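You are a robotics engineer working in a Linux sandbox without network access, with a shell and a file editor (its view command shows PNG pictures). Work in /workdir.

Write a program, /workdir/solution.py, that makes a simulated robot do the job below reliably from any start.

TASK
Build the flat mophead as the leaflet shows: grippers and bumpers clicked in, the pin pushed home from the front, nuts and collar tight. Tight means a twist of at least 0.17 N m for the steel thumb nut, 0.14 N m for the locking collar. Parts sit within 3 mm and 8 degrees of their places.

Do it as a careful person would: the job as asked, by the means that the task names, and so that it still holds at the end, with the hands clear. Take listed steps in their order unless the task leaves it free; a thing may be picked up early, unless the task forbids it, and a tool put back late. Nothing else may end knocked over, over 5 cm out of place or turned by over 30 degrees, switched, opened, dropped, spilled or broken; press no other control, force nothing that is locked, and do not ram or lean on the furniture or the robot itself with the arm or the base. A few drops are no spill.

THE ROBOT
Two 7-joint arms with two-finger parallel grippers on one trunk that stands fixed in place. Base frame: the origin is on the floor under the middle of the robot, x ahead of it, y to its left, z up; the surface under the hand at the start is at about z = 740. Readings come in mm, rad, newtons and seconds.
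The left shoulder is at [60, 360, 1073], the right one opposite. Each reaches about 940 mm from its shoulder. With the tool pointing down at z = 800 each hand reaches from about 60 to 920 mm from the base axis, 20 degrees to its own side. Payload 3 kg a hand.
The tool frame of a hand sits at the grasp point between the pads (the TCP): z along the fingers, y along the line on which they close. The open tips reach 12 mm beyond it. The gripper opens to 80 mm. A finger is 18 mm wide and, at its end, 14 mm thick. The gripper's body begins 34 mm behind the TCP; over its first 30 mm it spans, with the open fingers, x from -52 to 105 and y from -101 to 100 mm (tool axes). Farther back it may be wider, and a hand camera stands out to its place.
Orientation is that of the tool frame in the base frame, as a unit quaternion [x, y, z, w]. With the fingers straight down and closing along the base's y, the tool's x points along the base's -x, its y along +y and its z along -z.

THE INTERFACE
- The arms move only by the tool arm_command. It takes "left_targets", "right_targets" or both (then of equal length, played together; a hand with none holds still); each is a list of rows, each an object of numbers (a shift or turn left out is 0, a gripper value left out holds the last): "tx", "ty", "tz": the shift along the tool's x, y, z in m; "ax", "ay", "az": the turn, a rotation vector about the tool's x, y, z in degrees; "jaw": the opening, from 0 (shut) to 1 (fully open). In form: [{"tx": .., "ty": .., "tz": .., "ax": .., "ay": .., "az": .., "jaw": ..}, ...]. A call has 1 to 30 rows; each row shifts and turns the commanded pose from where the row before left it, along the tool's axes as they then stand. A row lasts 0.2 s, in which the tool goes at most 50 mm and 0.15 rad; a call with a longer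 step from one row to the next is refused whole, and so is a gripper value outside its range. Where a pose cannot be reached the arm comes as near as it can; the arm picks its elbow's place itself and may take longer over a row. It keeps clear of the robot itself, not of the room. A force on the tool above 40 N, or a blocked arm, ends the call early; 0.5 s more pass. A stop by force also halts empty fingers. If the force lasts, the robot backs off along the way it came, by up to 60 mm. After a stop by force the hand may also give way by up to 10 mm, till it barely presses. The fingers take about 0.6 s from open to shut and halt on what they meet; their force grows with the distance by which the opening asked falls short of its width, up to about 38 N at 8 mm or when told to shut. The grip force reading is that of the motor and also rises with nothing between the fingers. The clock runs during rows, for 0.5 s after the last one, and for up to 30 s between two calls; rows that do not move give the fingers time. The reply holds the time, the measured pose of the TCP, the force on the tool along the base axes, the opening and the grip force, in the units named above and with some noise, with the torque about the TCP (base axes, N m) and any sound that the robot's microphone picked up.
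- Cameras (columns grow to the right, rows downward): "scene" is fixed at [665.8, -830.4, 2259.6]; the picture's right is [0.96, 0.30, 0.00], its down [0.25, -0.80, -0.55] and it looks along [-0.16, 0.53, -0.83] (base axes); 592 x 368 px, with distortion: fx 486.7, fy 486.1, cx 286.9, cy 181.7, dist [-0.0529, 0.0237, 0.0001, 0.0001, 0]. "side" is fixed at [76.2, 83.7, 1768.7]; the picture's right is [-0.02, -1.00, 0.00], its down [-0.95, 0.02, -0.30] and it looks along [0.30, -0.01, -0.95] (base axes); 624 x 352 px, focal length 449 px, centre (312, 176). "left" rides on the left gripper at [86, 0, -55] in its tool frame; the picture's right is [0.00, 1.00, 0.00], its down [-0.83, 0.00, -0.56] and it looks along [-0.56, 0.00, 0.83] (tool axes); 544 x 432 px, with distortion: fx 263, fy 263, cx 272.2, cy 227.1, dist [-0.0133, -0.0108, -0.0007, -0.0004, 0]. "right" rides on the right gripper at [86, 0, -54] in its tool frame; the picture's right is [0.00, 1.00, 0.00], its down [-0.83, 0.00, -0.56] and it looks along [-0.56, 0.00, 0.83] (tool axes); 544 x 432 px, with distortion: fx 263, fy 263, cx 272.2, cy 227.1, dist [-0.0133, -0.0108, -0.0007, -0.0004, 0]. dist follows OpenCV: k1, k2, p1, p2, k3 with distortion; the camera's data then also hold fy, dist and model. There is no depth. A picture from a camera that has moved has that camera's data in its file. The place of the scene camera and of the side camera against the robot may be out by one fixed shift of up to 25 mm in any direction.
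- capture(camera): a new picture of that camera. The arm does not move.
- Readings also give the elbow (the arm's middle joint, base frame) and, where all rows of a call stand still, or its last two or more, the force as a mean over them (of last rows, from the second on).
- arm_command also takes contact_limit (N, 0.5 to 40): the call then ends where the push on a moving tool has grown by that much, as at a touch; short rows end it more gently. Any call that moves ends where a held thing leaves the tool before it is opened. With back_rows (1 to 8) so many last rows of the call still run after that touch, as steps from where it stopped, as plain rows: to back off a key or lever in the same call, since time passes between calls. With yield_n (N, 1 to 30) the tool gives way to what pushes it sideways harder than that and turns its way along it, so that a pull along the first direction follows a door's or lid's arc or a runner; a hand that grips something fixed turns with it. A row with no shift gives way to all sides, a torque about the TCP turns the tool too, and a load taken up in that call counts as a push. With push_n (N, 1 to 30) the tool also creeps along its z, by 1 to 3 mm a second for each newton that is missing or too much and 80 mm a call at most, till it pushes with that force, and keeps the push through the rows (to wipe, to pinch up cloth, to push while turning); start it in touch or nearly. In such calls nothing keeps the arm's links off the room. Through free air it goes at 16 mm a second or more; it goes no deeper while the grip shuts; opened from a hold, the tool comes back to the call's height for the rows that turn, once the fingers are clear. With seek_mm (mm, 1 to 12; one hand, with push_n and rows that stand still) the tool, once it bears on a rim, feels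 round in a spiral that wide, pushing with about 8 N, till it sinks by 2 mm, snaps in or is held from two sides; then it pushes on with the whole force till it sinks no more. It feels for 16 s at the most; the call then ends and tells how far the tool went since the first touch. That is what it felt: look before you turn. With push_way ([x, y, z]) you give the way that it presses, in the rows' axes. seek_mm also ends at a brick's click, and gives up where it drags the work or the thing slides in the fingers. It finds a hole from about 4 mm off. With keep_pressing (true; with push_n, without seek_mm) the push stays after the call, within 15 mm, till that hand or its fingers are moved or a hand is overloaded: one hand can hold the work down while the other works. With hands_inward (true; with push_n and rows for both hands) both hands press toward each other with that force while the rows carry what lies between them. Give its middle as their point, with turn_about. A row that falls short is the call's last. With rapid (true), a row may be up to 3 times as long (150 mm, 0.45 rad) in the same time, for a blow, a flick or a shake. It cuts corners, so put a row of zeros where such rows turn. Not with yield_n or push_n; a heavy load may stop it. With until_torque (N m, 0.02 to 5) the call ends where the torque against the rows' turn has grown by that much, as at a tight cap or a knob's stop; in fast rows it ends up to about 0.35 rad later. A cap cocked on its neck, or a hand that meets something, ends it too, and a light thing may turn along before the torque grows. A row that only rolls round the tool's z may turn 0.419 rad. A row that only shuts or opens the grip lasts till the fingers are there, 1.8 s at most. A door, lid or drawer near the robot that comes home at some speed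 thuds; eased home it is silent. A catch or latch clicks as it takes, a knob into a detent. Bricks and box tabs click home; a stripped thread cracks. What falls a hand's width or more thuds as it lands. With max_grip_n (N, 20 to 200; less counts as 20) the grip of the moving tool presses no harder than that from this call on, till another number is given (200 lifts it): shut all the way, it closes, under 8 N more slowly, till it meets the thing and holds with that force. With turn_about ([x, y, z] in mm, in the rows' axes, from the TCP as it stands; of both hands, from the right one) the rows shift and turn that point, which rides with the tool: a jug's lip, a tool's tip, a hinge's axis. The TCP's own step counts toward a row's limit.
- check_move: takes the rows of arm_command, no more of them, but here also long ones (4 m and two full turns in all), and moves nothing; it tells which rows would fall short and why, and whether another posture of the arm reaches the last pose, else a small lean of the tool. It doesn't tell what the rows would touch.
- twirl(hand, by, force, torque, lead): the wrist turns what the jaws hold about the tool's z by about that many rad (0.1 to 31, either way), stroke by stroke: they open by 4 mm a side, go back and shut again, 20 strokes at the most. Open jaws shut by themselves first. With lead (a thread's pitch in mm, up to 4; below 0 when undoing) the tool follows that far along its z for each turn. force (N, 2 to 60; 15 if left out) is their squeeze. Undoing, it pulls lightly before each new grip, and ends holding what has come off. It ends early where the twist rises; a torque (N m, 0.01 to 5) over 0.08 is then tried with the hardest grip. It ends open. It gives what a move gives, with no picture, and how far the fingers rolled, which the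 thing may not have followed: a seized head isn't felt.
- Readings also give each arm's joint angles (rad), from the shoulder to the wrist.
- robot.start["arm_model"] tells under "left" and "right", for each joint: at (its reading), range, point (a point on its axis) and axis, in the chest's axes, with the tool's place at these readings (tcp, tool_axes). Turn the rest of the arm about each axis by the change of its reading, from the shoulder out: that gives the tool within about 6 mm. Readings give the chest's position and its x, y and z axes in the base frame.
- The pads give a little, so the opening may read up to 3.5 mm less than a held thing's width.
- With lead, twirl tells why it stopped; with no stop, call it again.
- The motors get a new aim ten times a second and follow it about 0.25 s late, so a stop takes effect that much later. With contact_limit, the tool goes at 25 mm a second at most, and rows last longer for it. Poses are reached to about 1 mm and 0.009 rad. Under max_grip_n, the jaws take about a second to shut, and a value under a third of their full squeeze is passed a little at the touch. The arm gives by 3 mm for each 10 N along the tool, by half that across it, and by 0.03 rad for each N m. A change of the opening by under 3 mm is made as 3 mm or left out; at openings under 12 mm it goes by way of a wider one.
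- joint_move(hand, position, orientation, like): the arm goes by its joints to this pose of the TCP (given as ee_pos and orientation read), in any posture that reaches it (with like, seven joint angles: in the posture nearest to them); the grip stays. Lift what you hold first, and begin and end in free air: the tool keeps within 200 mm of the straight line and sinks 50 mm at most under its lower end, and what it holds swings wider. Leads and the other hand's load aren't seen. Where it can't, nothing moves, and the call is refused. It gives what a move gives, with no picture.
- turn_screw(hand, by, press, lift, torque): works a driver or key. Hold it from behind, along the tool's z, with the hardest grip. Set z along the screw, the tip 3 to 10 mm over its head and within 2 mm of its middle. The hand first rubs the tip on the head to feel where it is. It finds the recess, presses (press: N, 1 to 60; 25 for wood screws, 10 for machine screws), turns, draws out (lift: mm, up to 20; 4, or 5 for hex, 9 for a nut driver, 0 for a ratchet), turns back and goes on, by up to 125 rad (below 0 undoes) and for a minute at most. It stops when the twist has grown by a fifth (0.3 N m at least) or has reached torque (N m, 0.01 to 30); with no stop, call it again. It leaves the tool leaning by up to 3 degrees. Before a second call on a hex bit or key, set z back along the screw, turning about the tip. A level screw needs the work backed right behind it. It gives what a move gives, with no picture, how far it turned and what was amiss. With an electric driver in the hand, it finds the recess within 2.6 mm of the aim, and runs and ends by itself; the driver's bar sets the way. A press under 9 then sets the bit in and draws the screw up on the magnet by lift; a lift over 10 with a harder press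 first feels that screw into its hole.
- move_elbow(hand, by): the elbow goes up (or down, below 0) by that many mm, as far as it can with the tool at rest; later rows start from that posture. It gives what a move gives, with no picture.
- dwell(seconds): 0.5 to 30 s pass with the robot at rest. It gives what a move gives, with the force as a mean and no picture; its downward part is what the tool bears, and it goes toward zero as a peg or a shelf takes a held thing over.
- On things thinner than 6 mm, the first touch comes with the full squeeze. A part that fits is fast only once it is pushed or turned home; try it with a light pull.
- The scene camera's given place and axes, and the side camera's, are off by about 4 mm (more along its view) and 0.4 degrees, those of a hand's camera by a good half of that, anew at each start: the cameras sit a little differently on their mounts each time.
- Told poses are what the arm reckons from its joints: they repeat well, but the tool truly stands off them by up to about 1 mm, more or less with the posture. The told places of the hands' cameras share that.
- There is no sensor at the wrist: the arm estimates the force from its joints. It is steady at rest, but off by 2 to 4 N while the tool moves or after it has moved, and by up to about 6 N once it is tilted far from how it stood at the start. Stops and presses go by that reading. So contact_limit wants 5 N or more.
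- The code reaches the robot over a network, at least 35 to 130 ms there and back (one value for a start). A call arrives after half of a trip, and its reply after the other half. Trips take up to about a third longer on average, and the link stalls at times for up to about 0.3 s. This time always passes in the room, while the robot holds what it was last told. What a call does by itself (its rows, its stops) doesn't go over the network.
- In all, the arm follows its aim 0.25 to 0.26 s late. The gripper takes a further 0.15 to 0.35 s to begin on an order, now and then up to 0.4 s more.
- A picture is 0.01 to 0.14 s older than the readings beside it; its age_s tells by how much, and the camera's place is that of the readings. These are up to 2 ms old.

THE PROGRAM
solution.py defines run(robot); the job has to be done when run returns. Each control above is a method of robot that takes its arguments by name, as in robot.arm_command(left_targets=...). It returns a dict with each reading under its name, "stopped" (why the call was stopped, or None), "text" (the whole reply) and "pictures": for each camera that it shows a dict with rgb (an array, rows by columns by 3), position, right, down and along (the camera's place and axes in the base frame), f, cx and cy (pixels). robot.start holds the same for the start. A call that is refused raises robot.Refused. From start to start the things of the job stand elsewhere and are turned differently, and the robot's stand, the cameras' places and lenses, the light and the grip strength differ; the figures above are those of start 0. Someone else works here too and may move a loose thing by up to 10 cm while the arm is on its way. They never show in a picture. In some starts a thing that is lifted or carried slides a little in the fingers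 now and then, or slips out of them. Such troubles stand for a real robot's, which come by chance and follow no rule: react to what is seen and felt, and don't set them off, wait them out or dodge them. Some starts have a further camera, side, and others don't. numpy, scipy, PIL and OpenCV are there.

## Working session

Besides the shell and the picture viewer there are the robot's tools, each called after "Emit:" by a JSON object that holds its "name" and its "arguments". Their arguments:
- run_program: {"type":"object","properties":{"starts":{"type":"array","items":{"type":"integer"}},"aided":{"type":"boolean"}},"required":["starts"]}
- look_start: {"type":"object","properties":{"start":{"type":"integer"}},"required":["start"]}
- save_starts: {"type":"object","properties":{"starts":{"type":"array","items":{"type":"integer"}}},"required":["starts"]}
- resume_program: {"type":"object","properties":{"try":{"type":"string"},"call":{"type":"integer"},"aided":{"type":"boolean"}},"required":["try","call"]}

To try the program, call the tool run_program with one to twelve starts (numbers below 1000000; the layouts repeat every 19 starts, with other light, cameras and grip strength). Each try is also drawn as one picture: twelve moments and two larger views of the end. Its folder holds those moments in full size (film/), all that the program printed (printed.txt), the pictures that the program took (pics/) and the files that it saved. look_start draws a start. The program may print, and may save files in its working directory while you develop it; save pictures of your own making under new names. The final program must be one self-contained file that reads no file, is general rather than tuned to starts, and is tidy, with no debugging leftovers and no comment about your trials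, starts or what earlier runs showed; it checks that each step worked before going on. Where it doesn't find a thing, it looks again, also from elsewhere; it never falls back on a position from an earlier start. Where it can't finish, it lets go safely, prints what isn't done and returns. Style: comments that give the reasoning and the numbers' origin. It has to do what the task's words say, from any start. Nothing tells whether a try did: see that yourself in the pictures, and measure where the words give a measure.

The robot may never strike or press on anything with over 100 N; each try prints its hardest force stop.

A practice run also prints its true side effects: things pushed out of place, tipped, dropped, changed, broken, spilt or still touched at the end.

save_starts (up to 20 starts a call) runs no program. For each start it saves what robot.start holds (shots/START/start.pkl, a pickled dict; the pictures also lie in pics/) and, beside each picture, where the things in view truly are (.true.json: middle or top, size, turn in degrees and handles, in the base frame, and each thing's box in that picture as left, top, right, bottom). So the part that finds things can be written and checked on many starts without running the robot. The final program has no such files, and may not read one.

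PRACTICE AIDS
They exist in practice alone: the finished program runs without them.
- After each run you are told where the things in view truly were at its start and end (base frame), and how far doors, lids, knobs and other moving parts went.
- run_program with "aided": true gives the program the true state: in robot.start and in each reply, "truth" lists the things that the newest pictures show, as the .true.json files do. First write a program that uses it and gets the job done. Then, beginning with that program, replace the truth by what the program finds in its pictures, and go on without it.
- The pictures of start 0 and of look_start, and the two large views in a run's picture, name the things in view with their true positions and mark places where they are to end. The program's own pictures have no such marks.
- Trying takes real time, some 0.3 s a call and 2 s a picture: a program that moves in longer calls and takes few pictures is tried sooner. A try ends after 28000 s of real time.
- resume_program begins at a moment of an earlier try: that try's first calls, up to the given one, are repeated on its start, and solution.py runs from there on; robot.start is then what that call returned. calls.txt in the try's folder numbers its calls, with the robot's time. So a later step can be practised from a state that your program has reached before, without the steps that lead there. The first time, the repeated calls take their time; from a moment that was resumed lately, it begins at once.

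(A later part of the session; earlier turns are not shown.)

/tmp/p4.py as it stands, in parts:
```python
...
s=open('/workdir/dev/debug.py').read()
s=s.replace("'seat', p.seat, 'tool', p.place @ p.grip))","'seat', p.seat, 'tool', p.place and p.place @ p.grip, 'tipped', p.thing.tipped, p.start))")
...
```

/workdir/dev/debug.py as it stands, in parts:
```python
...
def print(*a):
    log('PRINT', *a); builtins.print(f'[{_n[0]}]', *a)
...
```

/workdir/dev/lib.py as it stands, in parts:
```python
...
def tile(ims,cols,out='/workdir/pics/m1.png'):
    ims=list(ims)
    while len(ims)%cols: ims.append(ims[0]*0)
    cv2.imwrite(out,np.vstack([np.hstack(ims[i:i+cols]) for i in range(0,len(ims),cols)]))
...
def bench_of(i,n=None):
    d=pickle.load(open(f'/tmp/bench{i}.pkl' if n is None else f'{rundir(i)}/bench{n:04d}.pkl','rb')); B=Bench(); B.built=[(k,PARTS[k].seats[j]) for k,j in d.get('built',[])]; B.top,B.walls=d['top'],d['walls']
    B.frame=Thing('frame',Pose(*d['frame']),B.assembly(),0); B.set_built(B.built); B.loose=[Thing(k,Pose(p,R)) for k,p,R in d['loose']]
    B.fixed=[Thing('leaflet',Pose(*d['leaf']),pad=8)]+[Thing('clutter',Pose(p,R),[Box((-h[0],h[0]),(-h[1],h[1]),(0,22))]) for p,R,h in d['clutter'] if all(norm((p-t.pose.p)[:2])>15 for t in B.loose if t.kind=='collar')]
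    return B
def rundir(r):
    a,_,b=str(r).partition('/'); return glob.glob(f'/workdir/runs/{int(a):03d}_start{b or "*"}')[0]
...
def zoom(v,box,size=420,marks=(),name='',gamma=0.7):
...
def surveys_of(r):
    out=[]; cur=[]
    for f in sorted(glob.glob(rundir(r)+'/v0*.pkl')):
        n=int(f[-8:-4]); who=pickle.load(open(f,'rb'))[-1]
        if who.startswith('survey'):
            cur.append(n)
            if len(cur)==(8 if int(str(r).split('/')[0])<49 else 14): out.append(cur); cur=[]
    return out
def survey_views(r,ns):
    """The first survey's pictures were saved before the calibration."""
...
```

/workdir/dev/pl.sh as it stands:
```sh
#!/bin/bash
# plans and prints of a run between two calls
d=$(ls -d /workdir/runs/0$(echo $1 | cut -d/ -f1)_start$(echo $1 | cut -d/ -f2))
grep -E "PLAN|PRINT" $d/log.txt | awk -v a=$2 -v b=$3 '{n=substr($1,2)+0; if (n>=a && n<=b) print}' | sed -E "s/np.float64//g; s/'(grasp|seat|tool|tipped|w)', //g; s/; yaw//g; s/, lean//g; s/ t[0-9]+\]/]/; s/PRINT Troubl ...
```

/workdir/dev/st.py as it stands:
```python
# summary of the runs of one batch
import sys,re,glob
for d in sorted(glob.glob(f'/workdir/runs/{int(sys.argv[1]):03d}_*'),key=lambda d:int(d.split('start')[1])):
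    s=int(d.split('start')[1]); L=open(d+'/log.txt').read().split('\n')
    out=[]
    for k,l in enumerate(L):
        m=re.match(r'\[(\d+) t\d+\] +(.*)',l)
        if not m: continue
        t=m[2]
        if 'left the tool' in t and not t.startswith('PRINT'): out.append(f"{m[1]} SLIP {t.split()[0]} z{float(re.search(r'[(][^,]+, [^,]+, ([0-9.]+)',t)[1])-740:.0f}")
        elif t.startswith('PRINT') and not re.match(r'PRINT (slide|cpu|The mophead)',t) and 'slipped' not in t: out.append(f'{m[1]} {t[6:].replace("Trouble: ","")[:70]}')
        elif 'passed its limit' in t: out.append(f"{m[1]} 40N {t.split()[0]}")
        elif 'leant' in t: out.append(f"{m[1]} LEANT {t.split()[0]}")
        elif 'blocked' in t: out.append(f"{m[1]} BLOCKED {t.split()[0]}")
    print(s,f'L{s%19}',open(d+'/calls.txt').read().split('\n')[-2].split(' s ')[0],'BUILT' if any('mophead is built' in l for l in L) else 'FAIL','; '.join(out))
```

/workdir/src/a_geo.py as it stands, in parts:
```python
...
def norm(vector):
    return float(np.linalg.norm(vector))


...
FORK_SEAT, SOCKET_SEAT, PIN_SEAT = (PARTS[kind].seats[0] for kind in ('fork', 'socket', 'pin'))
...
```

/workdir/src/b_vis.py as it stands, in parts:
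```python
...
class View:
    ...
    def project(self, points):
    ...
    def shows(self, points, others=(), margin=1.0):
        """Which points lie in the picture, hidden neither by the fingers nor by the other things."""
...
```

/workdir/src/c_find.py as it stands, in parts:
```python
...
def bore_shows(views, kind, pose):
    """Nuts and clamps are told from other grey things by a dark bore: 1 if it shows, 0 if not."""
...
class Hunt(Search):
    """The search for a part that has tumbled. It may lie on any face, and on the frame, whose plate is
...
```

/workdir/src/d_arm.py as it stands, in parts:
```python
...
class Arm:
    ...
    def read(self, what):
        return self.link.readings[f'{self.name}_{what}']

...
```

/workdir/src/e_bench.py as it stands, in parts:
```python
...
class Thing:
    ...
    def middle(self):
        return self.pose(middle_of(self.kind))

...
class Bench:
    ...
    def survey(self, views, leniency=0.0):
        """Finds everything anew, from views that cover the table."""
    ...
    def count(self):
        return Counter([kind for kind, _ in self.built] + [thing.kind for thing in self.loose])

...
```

Emit:
{"name": "run_program", "arguments": {"starts": [163,164,165,166,167,168,169,170], "aided": true}}

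```text
start 163: the program ran to its end; ended at 1361 s after 651 calls; force stops 2, the hardest at 40 N; side effects: none; picture: runs/049_start163/film.png
truly, at the start (base frame, mm): bare mop frame middle [500.0, 8.0, 766.0], turned -86.0 degrees; saddle clamp middle [613.0, 186.0, 748.0], turned 28.0 degrees; saddle clamp middle [604.0, 83.0, 748.0], turned -60.0 degrees; swivel fork middle [551.0, 407.0, 762.0], turned 141.0 degrees; pole socket middle [658.0, -37.0, 788.0], turned -1.0 degrees; pivot pin middle [388.0, -49.0, 747.0], turned 113.0 degrees; cloth gripper middle [377.0, 309.0, 747.0], turned 91.0 degrees; cloth gripper middle [393.0, 174.0, 747.0], turned 121.0 degrees; cloth gripper middle [456.0, 340.0, 747.0], turned 116.0 degrees; cloth gripper middle [454.0, 268.0, 747.0], turned 112.0 degrees; end bumper middle [600.0, 313.0, 748.0], turned -91.0 degrees; steel thumb nut middle [400.0, -121.0, 747.0], turned 97.0 degrees; end bumper middle [625.0, -303.0, 748.0], turned -105.0 degrees; steel thumb nut middle [416.0, -343.0, 747.0], turned 142.0 degrees; locking collar middle [654.0, -103.0, 751.0], turned 97.0 degrees; socket stand middle [520.0, -280.0, 751.0], turned -90.0 degrees
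truly, at the end (base frame, mm): bare mop frame middle [502.0, 9.0, 766.0], turned -87.0 degrees; saddle clamp middle [505.0, -43.0, 766.0], turned -87.0 degrees; saddle clamp middle [498.0, 61.0, 766.0], turned 94.0 degrees; swivel fork middle [502.0, 9.0, 772.0], turned 93.0 degrees; pole socket middle [502.0, 10.0, 816.0], turned -87.0 degrees; pivot pin middle [494.0, 9.0, 784.0], turned -88.0 degrees; cloth gripper middle [485.0, -116.0, 758.0], turned 19.0 degrees; cloth gripper middle [533.0, -113.0, 758.0], turned 60.0 degrees; cloth gripper middle [470.0, 131.0, 759.0], turned 105.0 degrees; cloth gripper middle [518.0, 134.0, 758.0], turned 131.0 degrees; end bumper middle [491.0, 185.0, 758.0], turned -87.0 degrees; steel thumb nut middle [505.0, -55.0, 781.0], turned 97.0 degrees; end bumper middle [512.0, -167.0, 758.0], turned -86.0 degrees; steel thumb nut middle [498.0, 73.0, 781.0], turned -180.0 degrees; locking collar middle [502.0, 10.0, 857.0], turned 161.0 degrees; socket stand middle [520.0, -280.0, 751.0], turned -90.0 degrees
[105] slide gripper [-1.08  0.02  2.36] [ 0.02  0.27 -0.  ]
[205] Trouble in fitting the fork: DROP fork.
[372] slide nut [0.89 0.05 2.17] [-0.03  2.01 -0.02]
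[434] Trouble in fitting the socket: the socket slides down in the fingers.
[479] Trouble in fitting the socket: DROP socket.
[651] The mophead is built.
[651] cpu 229 pics 156

start 164: the program ran to its end; ended at 1289 s after 641 calls; force stops 1, the hardest at 40 N; side effects: none; picture: runs/049_start164/film.png
truly, at the start (base frame, mm): bare mop frame middle [522.0, -10.0, 766.0], turned -91.0 degrees; saddle clamp middle [464.0, 411.0, 748.0], turned -77.0 degrees; saddle clamp middle [354.0, 135.0, 748.0], turned 90.0 degrees; swivel fork middle [414.0, 125.0, 762.0], turned -112.0 degrees; pole socket middle [334.0, -74.0, 788.0], turned -136.0 degrees; pivot pin middle [403.0, -10.0, 751.0], turned -88.0 degrees; cloth gripper middle [370.0, 208.0, 747.0], turned 110.0 degrees; cloth gripper middle [394.0, 276.0, 747.0], turned 51.0 degrees; cloth gripper middle [625.0, 252.0, 747.0], turned 82.0 degrees; cloth gripper middle [516.0, 325.0, 747.0], turned 96.0 degrees; end bumper middle [679.0, 327.0, 748.0], turned 3.0 degrees; steel thumb nut middle [336.0, -171.0, 747.0], turned 88.0 degrees; end bumper middle [697.0, -272.0, 748.0], turned -97.0 degrees; steel thumb nut middle [461.0, -345.0, 747.0], turned 22.0 degrees; locking collar middle [626.0, -65.0, 751.0], turned 104.0 degrees; socket stand middle [520.0, -280.0, 751.0], turned -90.0 degrees
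truly, at the end (base frame, mm): bare mop frame middle [516.0, -4.0, 766.0], turned -91.0 degrees; saddle clamp middle [514.0, -54.0, 766.0], turned -90.0 degrees; saddle clamp middle [517.0, 47.0, 766.0], turned 89.0 degrees; swivel fork middle [516.0, -4.0, 772.0], turned -91.0 degrees; pole socket middle [444.0, -139.0, 756.0], turned -17.0 degrees; pivot pin middle [403.0, -10.0, 751.0], turned -88.0 degrees; cloth gripper middle [489.0, -127.0, 758.0], turned 50.0 degrees; cloth gripper middle [537.0, -128.0, 758.0], turned 65.0 degrees; cloth gripper middle [494.0, 121.0, 758.0], turned 125.0 degrees; cloth gripper middle [542.0, 120.0, 758.0], turned 97.0 degrees; end bumper middle [519.0, 172.0, 758.0], turned 89.0 degrees; steel thumb nut middle [517.0, 60.0, 781.0], turned -157.0 degrees; end bumper middle [512.0, -180.0, 758.0], turned -91.0 degrees; steel thumb nut middle [514.0, -68.0, 781.0], turned 48.0 degrees; locking collar middle [626.0, -65.0, 751.0], turned 104.0 degrees; socket stand middle [520.0, -280.0, 751.0], turned -90.0 degrees
[155] Trouble in fitting bumper 1: DROP bumper.
[271] Trouble in fitting clamp 1: DROP clamp.
[491] Trouble in fitting the socket: DROP socket.
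[525] Trouble in fitting the socket: the part was not found, or no hand can get at it.
[553] Trouble in fitting the socket: the part was not found, or no hand can get at it.
[583] Trouble in fitting the socket: the part was not found, or no hand can get at it.
[611] Trouble in fitting the socket: the part was not found, or no hand can get at it.
[641] Trouble in fitting the socket: the part was not found, or no hand can get at it.
[641] Not done: fitting the socket, fitting the pin, fitting the collar.
[641] cpu 515 pics 186

start 165: the program ran to its end; ended at 866 s after 537 calls; force stops 0; side effects: none; picture: runs/049_start165/film.png
truly, at the start (base frame, mm): bare mop frame middle [599.0, -12.0, 766.0], turned -94.0 degrees; saddle clamp middle [479.0, 151.0, 748.0], turned 82.0 degrees; saddle clamp middle [652.0, -389.0, 748.0], turned -151.0 degrees; swivel fork middle [714.0, 72.0, 762.0], turned 112.0 degrees; pole socket middle [475.0, -314.0, 788.0], turned 11.0 degrees; pivot pin middle [506.0, -44.0, 747.0], turned -6.0 degrees; cloth gripper middle [546.0, 386.0, 747.0], turned 81.0 degrees; cloth gripper middle [578.0, 217.0, 747.0], turned 70.0 degrees; cloth gripper middle [473.0, 321.0, 747.0], turned 123.0 degrees; cloth gripper middle [602.0, 343.0, 747.0], turned 98.0 degrees; end bumper middle [699.0, 289.0, 748.0], turned -125.0 degrees; steel thumb nut middle [503.0, -142.0, 747.0], turned -110.0 degrees; end bumper middle [797.0, -262.0, 748.0], turned -74.0 degrees; steel thumb nut middle [545.0, -342.0, 747.0], turned 113.0 degrees; locking collar middle [702.0, -100.0, 751.0], turned 52.0 degrees; socket stand middle [620.0, -280.0, 751.0], turned -90.0 degrees
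truly, at the end (base frame, mm): bare mop frame middle [601.0, -13.0, 766.0], turned -94.0 degrees; saddle clamp middle [479.0, 151.0, 748.0], turned 82.0 degrees; saddle clamp middle [652.0, -389.0, 748.0], turned -151.0 degrees; swivel fork middle [667.0, 25.0, 760.0], turned 92.0 degrees; pole socket middle [475.0, -314.0, 788.0], turned 11.0 degrees; pivot pin middle [657.0, 390.0, 747.0], turned 93.0 degrees; cloth gripper middle [585.0, 112.0, 758.0], turned 76.0 degrees; cloth gripper middle [617.0, -138.0, 758.0], turned -83.0 degrees; cloth gripper middle [569.0, -135.0, 758.0], turned 119.0 degrees; cloth gripper middle [633.0, 109.0, 758.0], turned 95.0 degrees; end bumper middle [613.0, 162.0, 758.0], turned -94.0 degrees; steel thumb nut middle [503.0, -142.0, 747.0], turned -110.0 degrees; end bumper middle [590.0, -189.0, 758.0], turned -94.0 degrees; steel thumb nut middle [545.0, -342.0, 747.0], turned 113.0 degrees; locking collar middle [702.0, -100.0, 751.0], turned 52.0 degrees; socket stand middle [620.0, -280.0, 751.0], turned -90.0 degrees
[61] Trouble in fitting cloth gripper 1: DROP gripper.
[218] slide gripper [ 0.04 -0.    2.46] [ 0.13 -0.14  0.  ]
[321] Trouble in fitting the fork: DROP fork.
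[365] Trouble in fitting the fork: the jaws shut on 30.4 mm, not on the fork.
[407] Trouble in fitting the fork: the jaws shut on 30.4 mm, not on the fork.
[451] Trouble in fitting the fork: the jaws shut on 30.4 mm, not on the fork.
[491] Trouble in fitting the fork: the jaws shut on 30.4 mm, not on the fork.
[533] Trouble in fitting the fork: the jaws shut on 30.4 mm, not on the fork.
[537] Not done: fitting the fork, fitting clamp 1, fitting clamp 2, fitting thumb nut 1, fitting thumb nut 2, fitting the socket, fitting the pin, fitting the collar.
[537] cpu 262 pics 168

start 166: the program ran to its end; ended at 2318 s after 1169 calls; force stops 0; side effects: none; picture: runs/049_start166/film.png
truly, at the start (base frame, mm): bare mop frame middle [653.0, 64.0, 766.0], turned -95.0 degrees; saddle clamp middle [788.0, 124.0, 748.0], turned 84.0 degrees; saddle clamp middle [802.0, -324.0, 748.0], turned -104.0 degrees; swivel fork middle [793.0, 206.0, 762.0], turned -145.0 degrees; pole socket middle [588.0, -181.0, 761.0], turned 93.0 degrees; pivot pin middle [543.0, -46.0, 751.0], turned -89.0 degrees; cloth gripper middle [548.0, 393.0, 747.0], turned 105.0 degrees; cloth gripper middle [542.0, 260.0, 747.0], turned 105.0 degrees; cloth gripper middle [701.0, 422.0, 747.0], turned 99.0 degrees; cloth gripper middle [621.0, 304.0, 747.0], turned 75.0 degrees; end bumper middle [807.0, 331.0, 748.0], turned -83.0 degrees; steel thumb nut middle [543.0, -184.0, 747.0], turned 113.0 degrees; end bumper middle [838.0, -216.0, 748.0], turned -90.0 degrees; steel thumb nut middle [629.0, -289.0, 747.0], turned 60.0 degrees; locking collar middle [801.0, -15.0, 751.0], turned -170.0 degrees; pin rest middle [543.0, -46.0, 747.0], turned -89.0 degrees
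truly, at the end (base frame, mm): bare mop frame middle [654.0, 61.0, 766.0], turned -95.0 degrees; saddle clamp middle [650.0, 10.0, 766.0], turned -95.0 degrees; saddle clamp middle [659.0, 113.0, 766.0], turned 85.0 degrees; swivel fork middle [654.0, 61.0, 772.0], turned 85.0 degrees; pole socket middle [654.0, 62.0, 816.0], turned -95.0 degrees; pivot pin middle [647.0, 63.0, 784.0], turned -93.0 degrees; cloth gripper middle [641.0, 187.0, 758.0], turned 99.0 degrees; cloth gripper middle [689.0, 183.0, 758.0], turned 119.0 degrees; cloth gripper middle [619.0, -60.0, 758.0], turned 96.0 degrees; cloth gripper middle [667.0, -64.0, 758.0], turned 73.0 degrees; end bumper middle [670.0, 237.0, 758.0], turned -95.0 degrees; steel thumb nut middle [660.0, 125.0, 781.0], turned -131.0 degrees; end bumper middle [638.0, -114.0, 758.0], turned -95.0 degrees; steel thumb nut middle [648.0, -2.0, 781.0], turned 64.0 degrees; locking collar middle [654.0, 62.0, 857.0], turned -133.0 degrees; socket stand middle [673.0, -196.0, 751.0], turned -75.0 degrees
[151] slide gripper [-0.54  0.01  2.77] [0.03 0.1  0.  ]
[176] slide gripper [-0.11  0.02  1.13] [-0.04  0.66 -0.01]
[202] Trouble in fitting bumper 1: DROP bumper.
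[320] Trouble in fitting clamp 1: DROP clamp.
[373] Trouble in fitting clamp 1: the clamp has shifted far in the fingers.
[474] Trouble in fitting clamp 2: the part was not found, or no hand can get at it.
[609] Trouble in fitting thumb nut 1: DROP nut.
[657] Trouble in fitting thumb nut 1: the thumb nut has slipped from the fingers.
[825] Trouble in fitting the socket: DROP socket.
[859] Trouble in fitting the socket: the part was not found, or no hand can get at it.
[897] Trouble in fitting the socket: the other hand has no room to take the socket.
[1072] Trouble in fitting the collar: DROP collar.
[1169] The mophead is built.
[1169] cpu 760 pics 335

start 167: the program ran to its end; ended at 904 s after 575 calls; force stops 0; side effects: none; picture: runs/049_start167/film.png
truly, at the start (base frame, mm): bare mop frame middle [649.0, 88.0, 766.0], turned -95.0 degrees; saddle clamp middle [726.0, 422.0, 748.0], turned -155.0 degrees; saddle clamp middle [579.0, -151.0, 748.0], turned -9.0 degrees; swivel fork middle [516.0, -24.0, 762.0], turned -60.0 degrees; pole socket middle [811.0, -142.0, 788.0], turned -15.0 degrees; pivot pin middle [511.0, 131.0, 751.0], turned -124.0 degrees; cloth gripper middle [705.0, 326.0, 747.0], turned -88.0 degrees; cloth gripper middle [520.0, 335.0, 747.0], turned 15.0 degrees; cloth gripper middle [615.0, 383.0, 747.0], turned 101.0 degrees; cloth gripper middle [749.0, 260.0, 747.0], turned 79.0 degrees; end bumper middle [802.0, 347.0, 748.0], turned -72.0 degrees; steel thumb nut middle [682.0, -144.0, 747.0], turned 55.0 degrees; end bumper middle [759.0, -265.0, 748.0], turned -96.0 degrees; steel thumb nut middle [553.0, -282.0, 747.0], turned -2.0 degrees; locking collar middle [754.0, -55.0, 751.0],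 turned 55.0 degrees; socket stand middle [670.0, -230.0, 751.0], turned -90.0 degrees
truly, at the end (base frame, mm): bare mop frame middle [651.0, 87.0, 766.0], turned -95.0 degrees; saddle clamp middle [692.0, 263.0, 775.0], turned -150.0 degrees; saddle clamp middle [647.0, 36.0, 766.0], turned -95.0 degrees; swivel fork middle [652.0, 86.0, 772.0], turned -95.0 degrees; pole socket middle [811.0, -142.0, 788.0], turned -15.0 degrees; pivot pin middle [511.0, 131.0, 751.0], turned -124.0 degrees; cloth gripper middle [616.0, -35.0, 758.0], turned -94.0 degrees; cloth gripper middle [639.0, 212.0, 758.0], turned 9.0 degrees; cloth gripper middle [687.0, 208.0, 758.0], turned 95.0 degrees; cloth gripper middle [664.0, -39.0, 758.0], turned 45.0 degrees; end bumper middle [668.0, 262.0, 758.0], turned -96.0 degrees; steel thumb nut middle [682.0, -144.0, 747.0], turned 55.0 degrees; end bumper middle [635.0, -89.0, 758.0], turned -96.0 degrees; steel thumb nut middle [553.0, -282.0, 747.0], turned -2.0 degrees; locking collar middle [754.0, -55.0, 751.0], turned 55.0 degrees; pin rest middle [510.0, 131.0, 747.0], turned -124.0 degrees
[141] Trouble in fitting bumper 1: DROP bumper.
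[240] Trouble in fitting the fork: DROP fork.
[358] Trouble in fitting clamp 1: DROP clamp.
[417] Trouble in fitting clamp 2: the part was not found, or no hand can get at it.
[452] Trouble in fitting clamp 2: the part was not found, or no hand can get at it.
[480] Trouble in fitting clamp 2: the part was not found, or no hand can get at it.
[510] Trouble in fitting clamp 2: the part was not found, or no hand can get at it.
[538] Trouble in fitting clamp 2: the part was not found, or no hand can get at it.
[572] Trouble in fitting clamp 2: the clamp is not where it was.
[575] Not done: fitting clamp 2, fitting thumb nut 1, fitting thumb nut 2, fitting the socket, fitting the pin, fitting the collar.
[575] cpu 373 pics 197

start 168: the program ran to its end; ended at 1024 s after 569 calls; force stops 0; side effects: none; picture: runs/049_start168/film.png
truly, at the start (base frame, mm): bare mop frame middle [624.0, 92.0, 766.0], turned -80.0 degrees; saddle clamp middle [793.0, 446.0, 748.0], turned 168.0 degrees; saddle clamp middle [480.0, -82.0, 748.0], turned 22.0 degrees; swivel fork middle [755.0, 150.0, 762.0], turned 76.0 degrees; pole socket middle [720.0, -343.0, 788.0], turned -102.0 degrees; pivot pin middle [477.0, 70.0, 748.0], turned -45.0 degrees; cloth gripper middle [477.0, 311.0, 747.0], turned 73.0 degrees; cloth gripper middle [466.0, 230.0, 747.0], turned 91.0 degrees; cloth gripper middle [530.0, 399.0, 747.0], turned 103.0 degrees; cloth gripper middle [607.0, 360.0, 747.0], turned 117.0 degrees; end bumper middle [697.0, 359.0, 748.0], turned -84.0 degrees; steel thumb nut middle [548.0, -224.0, 747.0], turned 75.0 degrees; end bumper middle [743.0, -223.0, 748.0], turned -47.0 degrees; steel thumb nut middle [568.0, -341.0, 747.0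], turned 38.0 degrees; locking collar middle [758.0, -1.0, 751.0], turned 84.0 degrees; socket stand middle [620.0, -230.0, 751.0], turned -90.0 degrees
truly, at the end (base frame, mm): bare mop frame middle [626.0, 86.0, 766.0], turned -80.0 degrees; saddle clamp middle [617.0, 138.0, 766.0], turned 100.0 degrees; saddle clamp middle [634.0, 35.0, 766.0], turned -80.0 degrees; swivel fork middle [626.0, 86.0, 772.0], turned 100.0 degrees; pole socket middle [720.0, -343.0, 788.0], turned -102.0 degrees; pivot pin middle [477.0, 70.0, 748.0], turned -45.0 degrees; cloth gripper middle [670.0, -32.0, 758.0], turned 87.0 degrees; cloth gripper middle [629.0, 213.0, 758.0], turned 115.0 degrees; cloth gripper middle [581.0, 205.0, 758.0], turned 112.0 degrees; cloth gripper middle [623.0, -40.0, 758.0], turned 111.0 degrees; end bumper middle [596.0, 260.0, 758.0], turned -80.0 degrees; steel thumb nut middle [636.0, 23.0, 781.0], turned 157.0 degrees; end bumper middle [655.0, -87.0, 758.0], turned -81.0 degrees; steel thumb nut middle [583.0, -267.0, 747.0], turned 38.0 degrees; locking collar middle [758.0, -1.0, 751.0], turned 84.0 degrees; socket stand middle [620.0, -230.0, 751.0], turned -90.0 degrees
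[193] Trouble in fitting the fork: DROP fork.
[263] slide clamp [-0.08 -0.05  2.13] [-0.15 -3.09 -0.12]
[265] slide clamp [-0.9   0.04  2.33] [ 0.07  6.32 -0.08]
[311] Trouble in fitting thumb nut 1: DROP nut.
[408] Trouble in fitting thumb nut 2: the part was not found, or no hand can get at it.
[444] Trouble in fitting thumb nut 2: the part was not found, or no hand can get at it.
[472] Trouble in fitting thumb nut 2: the part was not found, or no hand can get at it.
[502] Trouble in fitting thumb nut 2: the part was not found, or no hand can get at it.
[535] Trouble in fitting thumb nut 2: the thumb nut is not where it was.
[569] Trouble in fitting thumb nut 2: the part was not found, or no hand can get at it.
[569] Not done: fitting thumb nut 2, fitting the socket, fitting the pin, fitting the collar.
[569] cpu 214 pics 176

start 169: the program ran to its end; ended at 1492 s after 730 calls; force stops 0; side effects: none; picture: runs/049_start169/film.png
truly, at the start (base frame, mm): bare mop frame middle [645.0, 10.0, 766.0], turned 91.0 degrees; saddle clamp middle [531.0, -124.0, 748.0], turned 86.0 degrees; saddle clamp middle [796.0, -1.0, 748.0], turned 72.0 degrees; swivel fork middle [816.0, 177.0, 762.0], turned 103.0 degrees; pole socket middle [501.0, -206.0, 788.0], turned 89.0 degrees; pivot pin middle [510.0, -9.0, 751.0], turned -98.0 degrees; cloth gripper middle [505.0, 218.0, 747.0], turned 55.0 degrees; cloth gripper middle [566.0, 331.0, 747.0], turned -117.0 degrees; cloth gripper middle [681.0, 334.0, 747.0], turned 4.0 degrees; cloth gripper middle [741.0, 236.0, 747.0], turned 61.0 degrees; end bumper middle [799.0, 303.0, 748.0], turned 113.0 degrees; steel thumb nut middle [593.0, -225.0, 747.0], turned 53.0 degrees; end bumper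 middle [781.0, -291.0, 748.0], turned -113.0 degrees; steel thumb nut middle [507.0, -306.0, 747.0], turned 95.0 degrees; locking collar middle [764.0, -79.0, 751.0], turned 72.0 degrees; socket stand middle [670.0, -280.0, 751.0], turned -90.0 degrees
truly, at the end (base frame, mm): bare mop frame middle [647.0, 7.0, 766.0], turned 91.0 degrees; saddle clamp middle [648.0, -45.0, 766.0], turned -89.0 degrees; saddle clamp middle [646.0, 59.0, 766.0], turned 91.0 degrees; swivel fork middle [647.0, 8.0, 772.0], turned 91.0 degrees; pole socket middle [647.0, 8.0, 816.0], turned 91.0 degrees; pivot pin middle [640.0, 7.0, 784.0], turned -89.0 degrees; cloth gripper middle [620.0, 131.0, 758.0], turned 72.0 degrees; cloth gripper middle [674.0, -116.0, 758.0], turned -112.0 degrees; cloth gripper middle [668.0, 132.0, 758.0], turned 6.0 degrees; cloth gripper middle [626.0, -117.0, 758.0], turned 92.0 degrees; end bumper middle [643.0, 183.0, 758.0], turned 91.0 degrees; steel thumb nut middle [645.0, 71.0, 781.0], turned -2.0 degrees; end bumper middle [651.0, -168.0, 758.0], turned -89.0 degrees; steel thumb nut middle [648.0, -57.0, 781.0], turned 124.0 degrees; locking collar middle [647.0, 8.0, 857.0], turned 104.0 degrees; socket stand middle [670.0, -280.0, 751.0], turned -90.0 degrees
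[144] Trouble in fitting bumper 1: the bumper has slipped from the fingers.
[265] Trouble in fitting clamp 1: DROP clamp.
[555] Trouble in fitting the socket: DROP socket.
[600] slide socket [1.36 0.01 0.11] [-0.61 -0.43  0.95]
[730] The mophead is built.
[730] cpu 238 pics 176

start 170: the program ran to its end; ended at 1348 s after 664 calls; force stops 0; side effects: none; picture: runs/049_start170/film.png
truly, at the start (base frame, mm): bare mop frame middle [658.0, 20.0, 766.0], turned -90.0 degrees; saddle clamp middle [670.0, 409.0, 748.0], turned 143.0 degrees; saddle clamp middle [803.0, -17.0, 748.0], turned 153.0 degrees; swivel fork middle [765.0, 134.0, 762.0], turned -47.0 degrees; pole socket middle [685.0, -362.0, 788.0], turned -117.0 degrees; pivot pin middle [559.0, -81.0, 747.0], turned 51.0 degrees; cloth gripper middle [524.0, 339.0, 747.0], turned -173.0 degrees; cloth gripper middle [544.0, 225.0, 747.0], turned 59.0 degrees; cloth gripper middle [699.0, 270.0, 747.0], turned 108.0 degrees; cloth gripper middle [769.0, 230.0, 747.0], turned 67.0 degrees; end bumper middle [741.0, 328.0, 748.0], turned -95.0 degrees; steel thumb nut middle [604.0, -218.0, 747.0], turned 57.0 degrees; end bumper middle [750.0, -215.0, 748.0], turned -96.0 degrees; steel thumb nut middle [548.0, -317.0, 747.0], turned 62.0 degrees; locking collar middle [804.0, -84.0, 751.0], turned -108.0 degrees; socket stand middle [670.0, -280.0, 751.0], turned -90.0 degrees
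truly, at the end (base frame, mm): bare mop frame middle [656.0, 28.0, 766.0], turned -91.0 degrees; saddle clamp middle [658.0, 79.0, 766.0], turned 89.0 degrees; saddle clamp middle [656.0, -24.0, 766.0], turned -91.0 degrees; swivel fork middle [656.0, 28.0, 772.0], turned -91.0 degrees; pole socket middle [656.0, 28.0, 816.0], turned -91.0 degrees; pivot pin middle [649.0, 28.0, 784.0], turned -91.0 degrees; cloth gripper middle [634.0, 152.0, 758.0], turned -173.0 degrees; cloth gripper middle [682.0, 151.0, 758.0], turned 64.0 degrees; cloth gripper middle [678.0, -97.0, 758.0], turned 121.0 degrees; cloth gripper middle [630.0, -96.0, 758.0], turned 81.0 degrees; end bumper middle [659.0, 204.0, 758.0], turned -92.0 degrees; steel thumb nut middle [657.0, 92.0, 781.0], turned 53.0 degrees; end bumper middle [653.0, -148.0, 758.0], turned -91.0 degrees; steel thumb nut middle [655.0, -36.0, 781.0], turned 131.0 degrees; locking collar middle [656.0, 28.0, 857.0], turned -79.0 degrees; socket stand middle [670.0, -280.0, 751.0], turned -90.0 degrees
[43] Trouble in fitting cloth gripper 1: DROP gripper.
[276] slide clamp [-0.09  0.16 -0.92] [ 0.16 -1.98 -0.27]
[320] Trouble in fitting thumb nut 1: DROP nut.
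[664] The mophead is built.
[664] cpu 134 pics 158
```

```bash
cd /workdir && python3 dev/st.py 49; dev/pl.sh 49/164 491 560 330; echo; dev/pl.sh 49/165 321 410 330
```

```text
163 L11 651 1361.4 BUILT 87 40N lower<mount; 164 40N lower<mount; 205 Trouble in fitting the fork: DROP fork.; 434 Trouble in fitting the socket: the socket slides down in the fingers.; 479 Trouble in fitting the socket: DROP socket.
164 L12 641 1289.3 FAIL 127 40N lower<mount; 155 Trouble in fitting bumper 1: DROP bumper.; 271 Trouble in fitting clamp 1: DROP clamp.; 491 Trouble in fitting the socket: DROP socket.; 525 Trouble in fitting the socket: the part was not found, or no hand can ; 553 Trouble in fitting the socket: the part was not found, or no hand can ; 583 Trouble in fitting the socket: the part was not found, or no hand can ; 611 Trouble in fitting the socket: the part was not found, or no hand can ; 641 Trouble in fitting the socket: the part was not found, or no hand can ; 641 Not done: fitting the socket, fitting the pin, fitting the collar.
165 L13 537 865.7 FAIL 61 Trouble in fitting cloth gripper 1: DROP gripper.; 321 Trouble in fitting the fork: DROP fork.; 365 Trouble in fitting the fork: the jaws shut on 30.4 mm, not on the fork; 407 Trouble in fitting the fork: the jaws shut on 30.4 mm, not on the fork; 451 Trouble in fitting the fork: the jaws shut on 30.4 mm, not on the fork; 491 Trouble in fitting the fork: the jaws shut on 30.4 mm, not on the fork; 533 Trouble in fitting the fork: the jaws shut on 30.4 mm, not on the fork; 537 Not done: fitting the fork, fitting clamp 1, fitting clamp 2, fitting 
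166 L14 1167 2318.0 BUILT 202 Trouble in fitting bumper 1: DROP bumper.; 320 Trouble in fitting clamp 1: DROP clamp.; 373 Trouble in fitting clamp 1: the clamp has shifted far in the fingers.; 474 Trouble in fitting clamp 2: the part was not found, or no hand can get; 609 Trouble in fitting thumb nut 1: DROP nut.; 657 SLIP try_routes<travel<hand_over<stand_up<move_aside z216; 825 Trouble in fitting the socket: DROP socket.; 859 Trouble in fitting the socket: the part was not found, or no hand can ; 897 Trouble in fitting the socket: the other hand has no room to take the ; 1072 Trouble in fitting the collar: DROP collar.
167 L15 575 904.0 FAIL 141 Trouble in fitting bumper 1: DROP bumper.; 240 Trouble in fitting the fork: DROP fork.; 358 Trouble in fitting clamp 1: DROP clamp.; 417 Trouble in fitting clamp 2: the part was not found, or no hand can get; 452 Trouble in fitting clamp 2: the part was not found, or no hand can get; 480 Trouble in fitting clamp 2: the part was not found, or no hand can get; 510 Trouble in fitting clamp 2: the part was not found, or no hand can get; 538 Trouble in fitting clamp 2: the part was not found, or no hand can get; 572 Trouble in fitting clamp 2: the clamp is not where it was.; 575 Not done: fitting clamp 2, fitting thumb nut 1, fitting thumb nut 2, f
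168 L16 569 1024.0 FAIL 193 Trouble in fitting the fork: DROP fork.; 311 Trouble in fitting thumb nut 1: DROP nut.; 408 Trouble in fitting thumb nut 2: the part was not found, or no hand can; 444 Trouble in fitting thumb nut 2: the part was not found, or no hand can; 472 Trouble in fitting thumb nut 2: the part was not found, or no hand can; 502 Trouble in fitting thumb nut 2: the part was not found, or no hand can; 535 Trouble in fitting thumb nut 2: the thumb nut is not where it was.; 569 Trouble in fitting thumb nut 2: the part was not found, or no hand can; 569 Not done: fitting thumb nut 2, fitting the socket, fitting the pin, fi
169 L17 730 1491.8 BUILT 144 SLIP set_down<grip<take z42; 265 Trouble in fitting clamp 1: DROP clamp.; 555 Trouble in fitting the socket: DROP socket.
170 L18 664 1347.8 BUILT 43 Trouble in fitting cloth gripper 1: DROP gripper.; 320 Trouble in fitting thumb nut 1: DROP nut.
[491]  the socket: DROP socket.
[525] PLAN socket None
[525]  the socket: the part was not found or no hand can get at it.
[553] PLAN socket None
[553]  the socket: the part was not found or no hand can get at it.

[321]  the fork: DROP fork.
[357] PLAN fork fork 12.9) left 656.6 25.9 777.2 1.4 22.4) 27.5 None None True 685.5 26.6 754.9 -87.9 72.4))
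[365]  the fork: the jaws shut on 30.4 mm not on the fork.
[398] PLAN fork fork 13.4) left 656.8 26.0 776.7 1.3 23.1) 27.5 None None True 685.9 26.5 754.7 -87.5 73.1))
[407]  the fork: the jaws shut on 30.4 mm not on the fork.
```

```bash
cd /workdir && dev/pl.sh 49/167 358 575 300; echo; dev/pl.sh 49/168 311 450 400; cat dev/pl.sh dev/sh.py
```

```text
[358]  clamp 1: DROP clamp.
[391] PLAN clamp clamp 6.8) right 579.0 -152.2 755.0 -9.6 0.0) 28.5 51.5 0.0 17.5 -0.0 0.0) 646.2 34.1 772.5 84.6 0.0) False 579.0 -152.2 740.0 170.4 0.0))
[395] PLAN clamp clamp 7.7) right 578.5 -151.3 755.0 170.5 0.0) 28.5 51.5 0.0 17.5 -0.0 0.0) 646.2 34.1 772.5 84.6 0.0) False 578.5 -151.3 740.0 -9.5 0.0))
[417] PLAN clamp None
[417]  clamp 2: the part was not found or no hand can get at it.
[452] PLAN clamp None
[452]  clamp 2: the part was not found or no hand can get at it.
[480] PLAN clamp None
[480]  clamp 2: the part was not found or no hand can get at it.
[510] PLAN clamp None
[510]  clamp 2: the part was not found or no hand can get at it.
[538] PLAN clamp None
[538]  clamp 2: the part was not found or no hand can get at it.
[568] PLAN clamp clamp 19.7) left 615.2 93.9 767.7 176.2 2.6) 52.4 None None True 615.5 94.5 753.3 86.2 2.6))
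[572]  clamp 2: the clamp is not where it was.
[575] PRINT Not done: fitting clamp 2 fitting thumb nut 1 fitting thumb nut 2 fitting the socket fitting the pin fitting the collar.
[575] PRINT cpu 373 pics 197

[311]  thumb nut 1: DROP nut.
[345] PLAN nut nut 10.7) right 547.7 -224.6 755.5 -0.0 0.0) 23.8 64.0 0.0 34.5 -0.0 0.0) 638.7 23.9 790.0 100.4 0.0) False 547.7 -224.6 740.0 -0.0 0.0))
[408] PLAN nut None
[408]  thumb nut 2: the part was not found or no hand can get at it.
[444] PLAN nut None
[444]  thumb nut 2: the part was not found or no hand can get at it.
#!/bin/bash
# plans and prints of a run between two calls
d=$(ls -d /workdir/runs/0$(echo $1 | cut -d/ -f1)_start$(echo $1 | cut -d/ -f2))
grep -E "PLAN|PRINT" $d/log.txt | awk -v a=$2 -v b=$3 '{n=substr($1,2)+0; if (n>=a && n<=b) print}' | sed -E "s/np.float64//g; s/'(grasp|seat|tool|tipped|w)', //g; s/; yaw//g; s/, lean//g; s/ t[0-9]+\]/]/; s/PRINT Trouble in fitting//; s/['(,]//g" | cut -c1-${4:-170}
# sh.py RUN:n:kind[:index] ... the view with the truth of that kind marked, and the best fit made there
exec(open('/workdir/dev/lib.py').read())
ims=[]
for a in sys.argv[1:]:
    r,n,kind,*rest=a.split(':'); n=max(int(f[-8:-4]) for f in glob.glob(rundir(r)+"/v0*.pkl") if int(f[-8:-4])<=int(n)); v=runview(r,n); h=int(rest[0]) if rest else 70
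    T=runtruth(r,n,kind); 
    if len(rest)>1: c=np.array(eval(rest[1]),float)
    else: c=np.array(min(T,key=lambda t:norm((v.tool.p-t['centre'])[:2]))['centre'])
    print(a,[(t['centre'],t.get('tilt')) for t in T])
    px=np.clip(v.project(c).astype(int),h,v.size-h)
    F=[f for f in pickle.load(open(rundir(r)+'/fits.pkl','rb')) if f[0]==n and f[1]==kind]
    marks=max(F,key=lambda f:f[5])[6] if F else []
    ims.append(zoom(v,(*(px-h),*(px+h)),300,marks,a[:24]))
tile(ims,4)
```

```bash
cd /workdir && export OMP_NUM_THREADS=1 && cat > dev/sv.py <<'E'
# sv.py RUN:call:x,y,z[:half] ... the four nearest survey views of a spot, from the first survey after that call
exec(open('/workdir/dev/lib.py').read())
ims=[]
for a in sys.argv[1:]:
    r,n,c,*rest=a.split(':'); c=np.array(eval(c),float); h=int(rest[0]) if rest else 45
    ns=[s for s in surveys_of(r) if s[0]>=int(n)][0]; vs=survey_views(r,ns)
    near=sorted([v for v in vs if v.shows(c[None])[0]],key=lambda v:norm(v.camera.p-c))[:4]
    for v in (near*4)[:4]:
        px=np.clip(v.project(c).astype(int),h,v.size-h); ims.append(zoom(v,(*(px-h),*(px+h)),240,(),f'{r} {ns[vs.index(v)]}'))
tile(ims,4)
E
python3 dev/sv.py 49/164:491:444,-139,756:60 49/165:321:667,25,760 49/167:358:692,263,775 49/168:311:583,-267,747
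for a in 164:491 167:358 168:311; do grep SURVEY runs/049_start${a%:*}/log.txt | awk -v a=${a#*:} '{n=substr($1,2)+0; if (n>=a) print}' | head -1 | sed -E 's/np.float64//g; s/; yaw//g; s/, lean//g; s/array//g' | cut -d'}' -f2; done
```

```text
 [('collar', (627.1, -66.3, 740.0 -0.0 0.0)), ('pin', (395.5, -9.9, 747.9 5.6 1.8)), ('socket', (459.1, -95.2, 754.6 72.4 89.8))] clutter [([ 522., -278.]), ([406., -18.]), ([419.,   5.])]
 [('socket', (811.7, -144.0, 740.0 -15.4 0.0)), ('collar', (754.3, -56.1, 740.0 0.0 0.0)), ('pin', (504.0, 134.5, 749.7 -33.4 1.2)), ('nut', (553.0, -282.8, 740.0 -0.0 0.0)), ('nut', (682.4, -145.1, 740.0 -0.0 0.0)), ('clamp', (579.0, -152.2, 740.0 170.4 0.0))] clutter [([ 670., -229.]), ([507., 123.]), ([518., 144.])]
 [('socket', (719.4, -343.8, 740.0 81.5 0.0)), ('collar', (758.9, -0.8, 740.0 0.0 0.0)), ('pin', (471.5, 65.5, 746.5 45.1 0.9)), ('nut', (547.7, -224.6, 740.0 -0.0 0.0))] clutter [([ 615., -239.]), ([495., 101.])]
```

View /workdir/pics/m1.png

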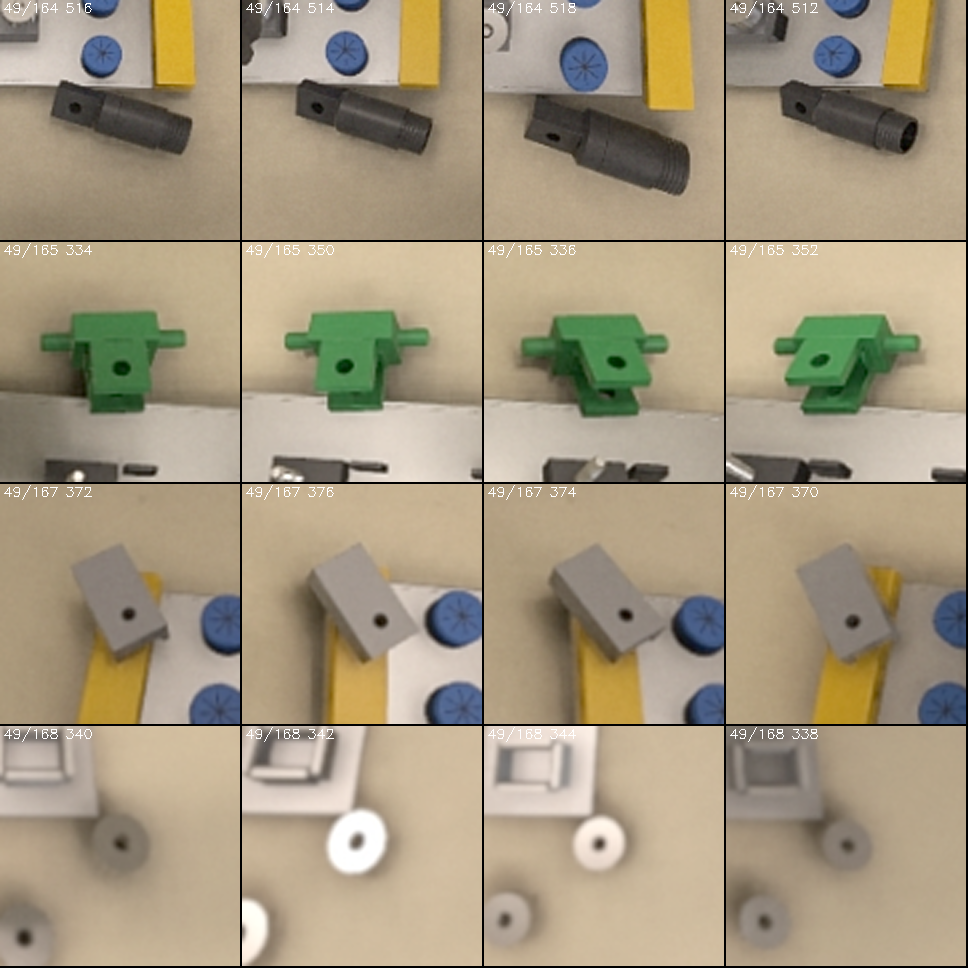

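```bash
cd /workdir && export OMP_NUM_THREADS=1 && python3 dev/lg.py 49/165 357 366 '^((?!FIT).)*$' 200; cat > dev/r13.py <<'E'
# r13.py RUN:call:kind:x,y,z ... replays the hunt in the survey after that call
exec(open('/workdir/dev/lib.py').read())
import time
def lean(P): return round(float(np.degrees(np.arccos(np.clip(P.R[2,2],-1,1)))))
def one(a):
    cv2.setNumThreads(1)
    r,n,kind,c=a.split(':'); c=np.array(eval(c),float); S=surveys_of(r); ns=[s for s in S if s[0]>=int(n)][0]
    first=min(int(f[-8:-4]) for f in glob.glob(rundir(r)+'/bench*.pkl'))
    b=max(int(f[-8:-4]) for f in glob.glob(rundir(r)+'/bench*.pkl') if int(f[-8:-4])<ns[0])
    B=bench_of(r,b); B.holders=bench_of(r,first).fixed[1:]; B.counted=B.count(); B.handled={kind}; out=[a]; B.fast=[PIN_SEAT]
    find=Hunt.find
    def told(self,k,spots):
        F=find(self,k,spots); out.append(f' spots {[(int(s[0]),int(s[1])) for s in spots]}'); seen=[]
        for m,mid,p in sorted(F,key=lambda f:-f[0]):
            if all(norm(mid-s)>12 for s in seen) and (len(seen)<4 or norm(mid-c)<12): seen.append(mid); out.append(f'  {k} {m:.2f} {mid.round()} t{lean(p)} bore {bore_shows(self.near(mid) or self.views,k,p):.2f}'+' TRUE'*(norm(mid-c)<12))
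        return F
    Hunt.find=told; t0=time.time(); B.survey(survey_views(r,ns)); Hunt.find=find
    out.append(f' {time.time()-t0:.0f}s -> {[(t.middle.round(),lean(t.pose)) for t in B.loose if t.kind==kind]}')
    return '\n'.join(out)
from multiprocessing import Pool
with Pool(2) as p:
    for o in p.imap(one,sys.argv[1:]): print(o,flush=True)
E
python3 dev/r13.py 49/167:358:clamp:692,263,775 49/168:311:nut:583,-267,747;  python3 dev/sh.py 49/165:362:fork:110 49/165:360:fork:70
```

```text
357 survey R J (440.1 -370.4 1034.8 -0.1 19.8) F[ 2.1 -0.2 -1.1] w80.0
357 SURVEY frame (599.8 -14.7 740.0 -93.9 0.0) leaf (802.5 20.0 740.0 -96.0 0.0) ((402.5) (-492.5) (510.0)) {1: (535.0)} [(socket (475.5 -314.0 740.0 10.8 0.0)) (collar (701.1 -100.1 740.0 0.0 0.0)) (pin 
357 fix [(array([0.5  3.57 4.05]) array([-0.42 -0.13 4.94] dtype=float32)) (array([ 2.15 0.53 -1.83]) array([-0.36 -0.12 5.12] dtype=float32))]
357 STEP fitting the fork
357 PLAN fork (fork (12.9) left grasp (656.6 25.9 777.2 1.4 22.4) w 27.5 seat None tool None tipped True (685.5 26.6 754.9 -87.9 72.4))
358 try_routes L J (656.7 25.7 892.5 1.4 22.4) F[0.3 0.1 0.1] w80.0
359 take L 1 (656.7 25.9 892.2 1.4 22.4) F[0.3 0.1 0 ] w39.8
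361 take L 3 (657.0 26.4 822.0 1.5 22.7) F[ 0.5 -0.9 1.2] w39.8
363 take L 3 (658.2 25.9 805.9 1.5 22.7) F[-1.2 0.4 1.3] w39.8
364 take L 8 {cl: 8} (658.1 26.7 775.6 1.1 23.1) F[ 0.9 -2.3 0.4] w39.8
365 shut L 1 (658.1 26.7 775.7 1.1 23.1) F[ 1.1 -2.3 0.3] w30.4
365 PRINT Trouble in fitting the fork: the jaws shut on 30.4 mm not on the fork.
365 STEP fitting the fork
366 stand_clear L 1 (658.1 26.7 775.7 1.1 23.1) F[ 1.1 -2.3 0.1] w36.3
49/167:358:clamp:692,263,775
 spots [(726, 421), (579, -151), (667, -232), (590, -162), (507, 110), (527, 140), (627, 95), (677, 235), (505, 155), (727, 270)]
  clamp 1.03 [ 579. -152.  749.] t179 bore 0.00
  clamp 0.75 [510. 130. 743.] t173 bore 0.38
  clamp 0.62 [ 579. -151.  762.] t175 bore 0.00
  clamp 0.60 [514. 138. 754.] t97 bore 0.00
  clamp 0.49 [696. 255. 769.] t175 bore 0.00 TRUE
 42s -> [(array([ 579., -152.,  748.]), 0)]
49/168:311:nut:583,-267,747
 spots [(567, -341), (547, -224), (612, -232), (515, 107), (547, -225), (615, 32), (607, 172), (625, 2), (592, 142), (617, 235)]
  nut 0.91 [ 548. -225.  746.] t0 bore 1.00
  nut 0.69 [504. 114. 757.] t87 bore 0.09
  nut 0.68 [ 617. -231.  764.] t90 bore 0.05
  nut 0.67 [ 617. -232.  749.] t86 bore 0.00
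 21s -> [(array([ 548., -225.,  747.]), 0)]
49/165:362:fork:110 [([666.0, 27.0, 760.0], 73)]
49/165:360:fork:70 [([666.0, 27.0, 760.0], 73)]
```

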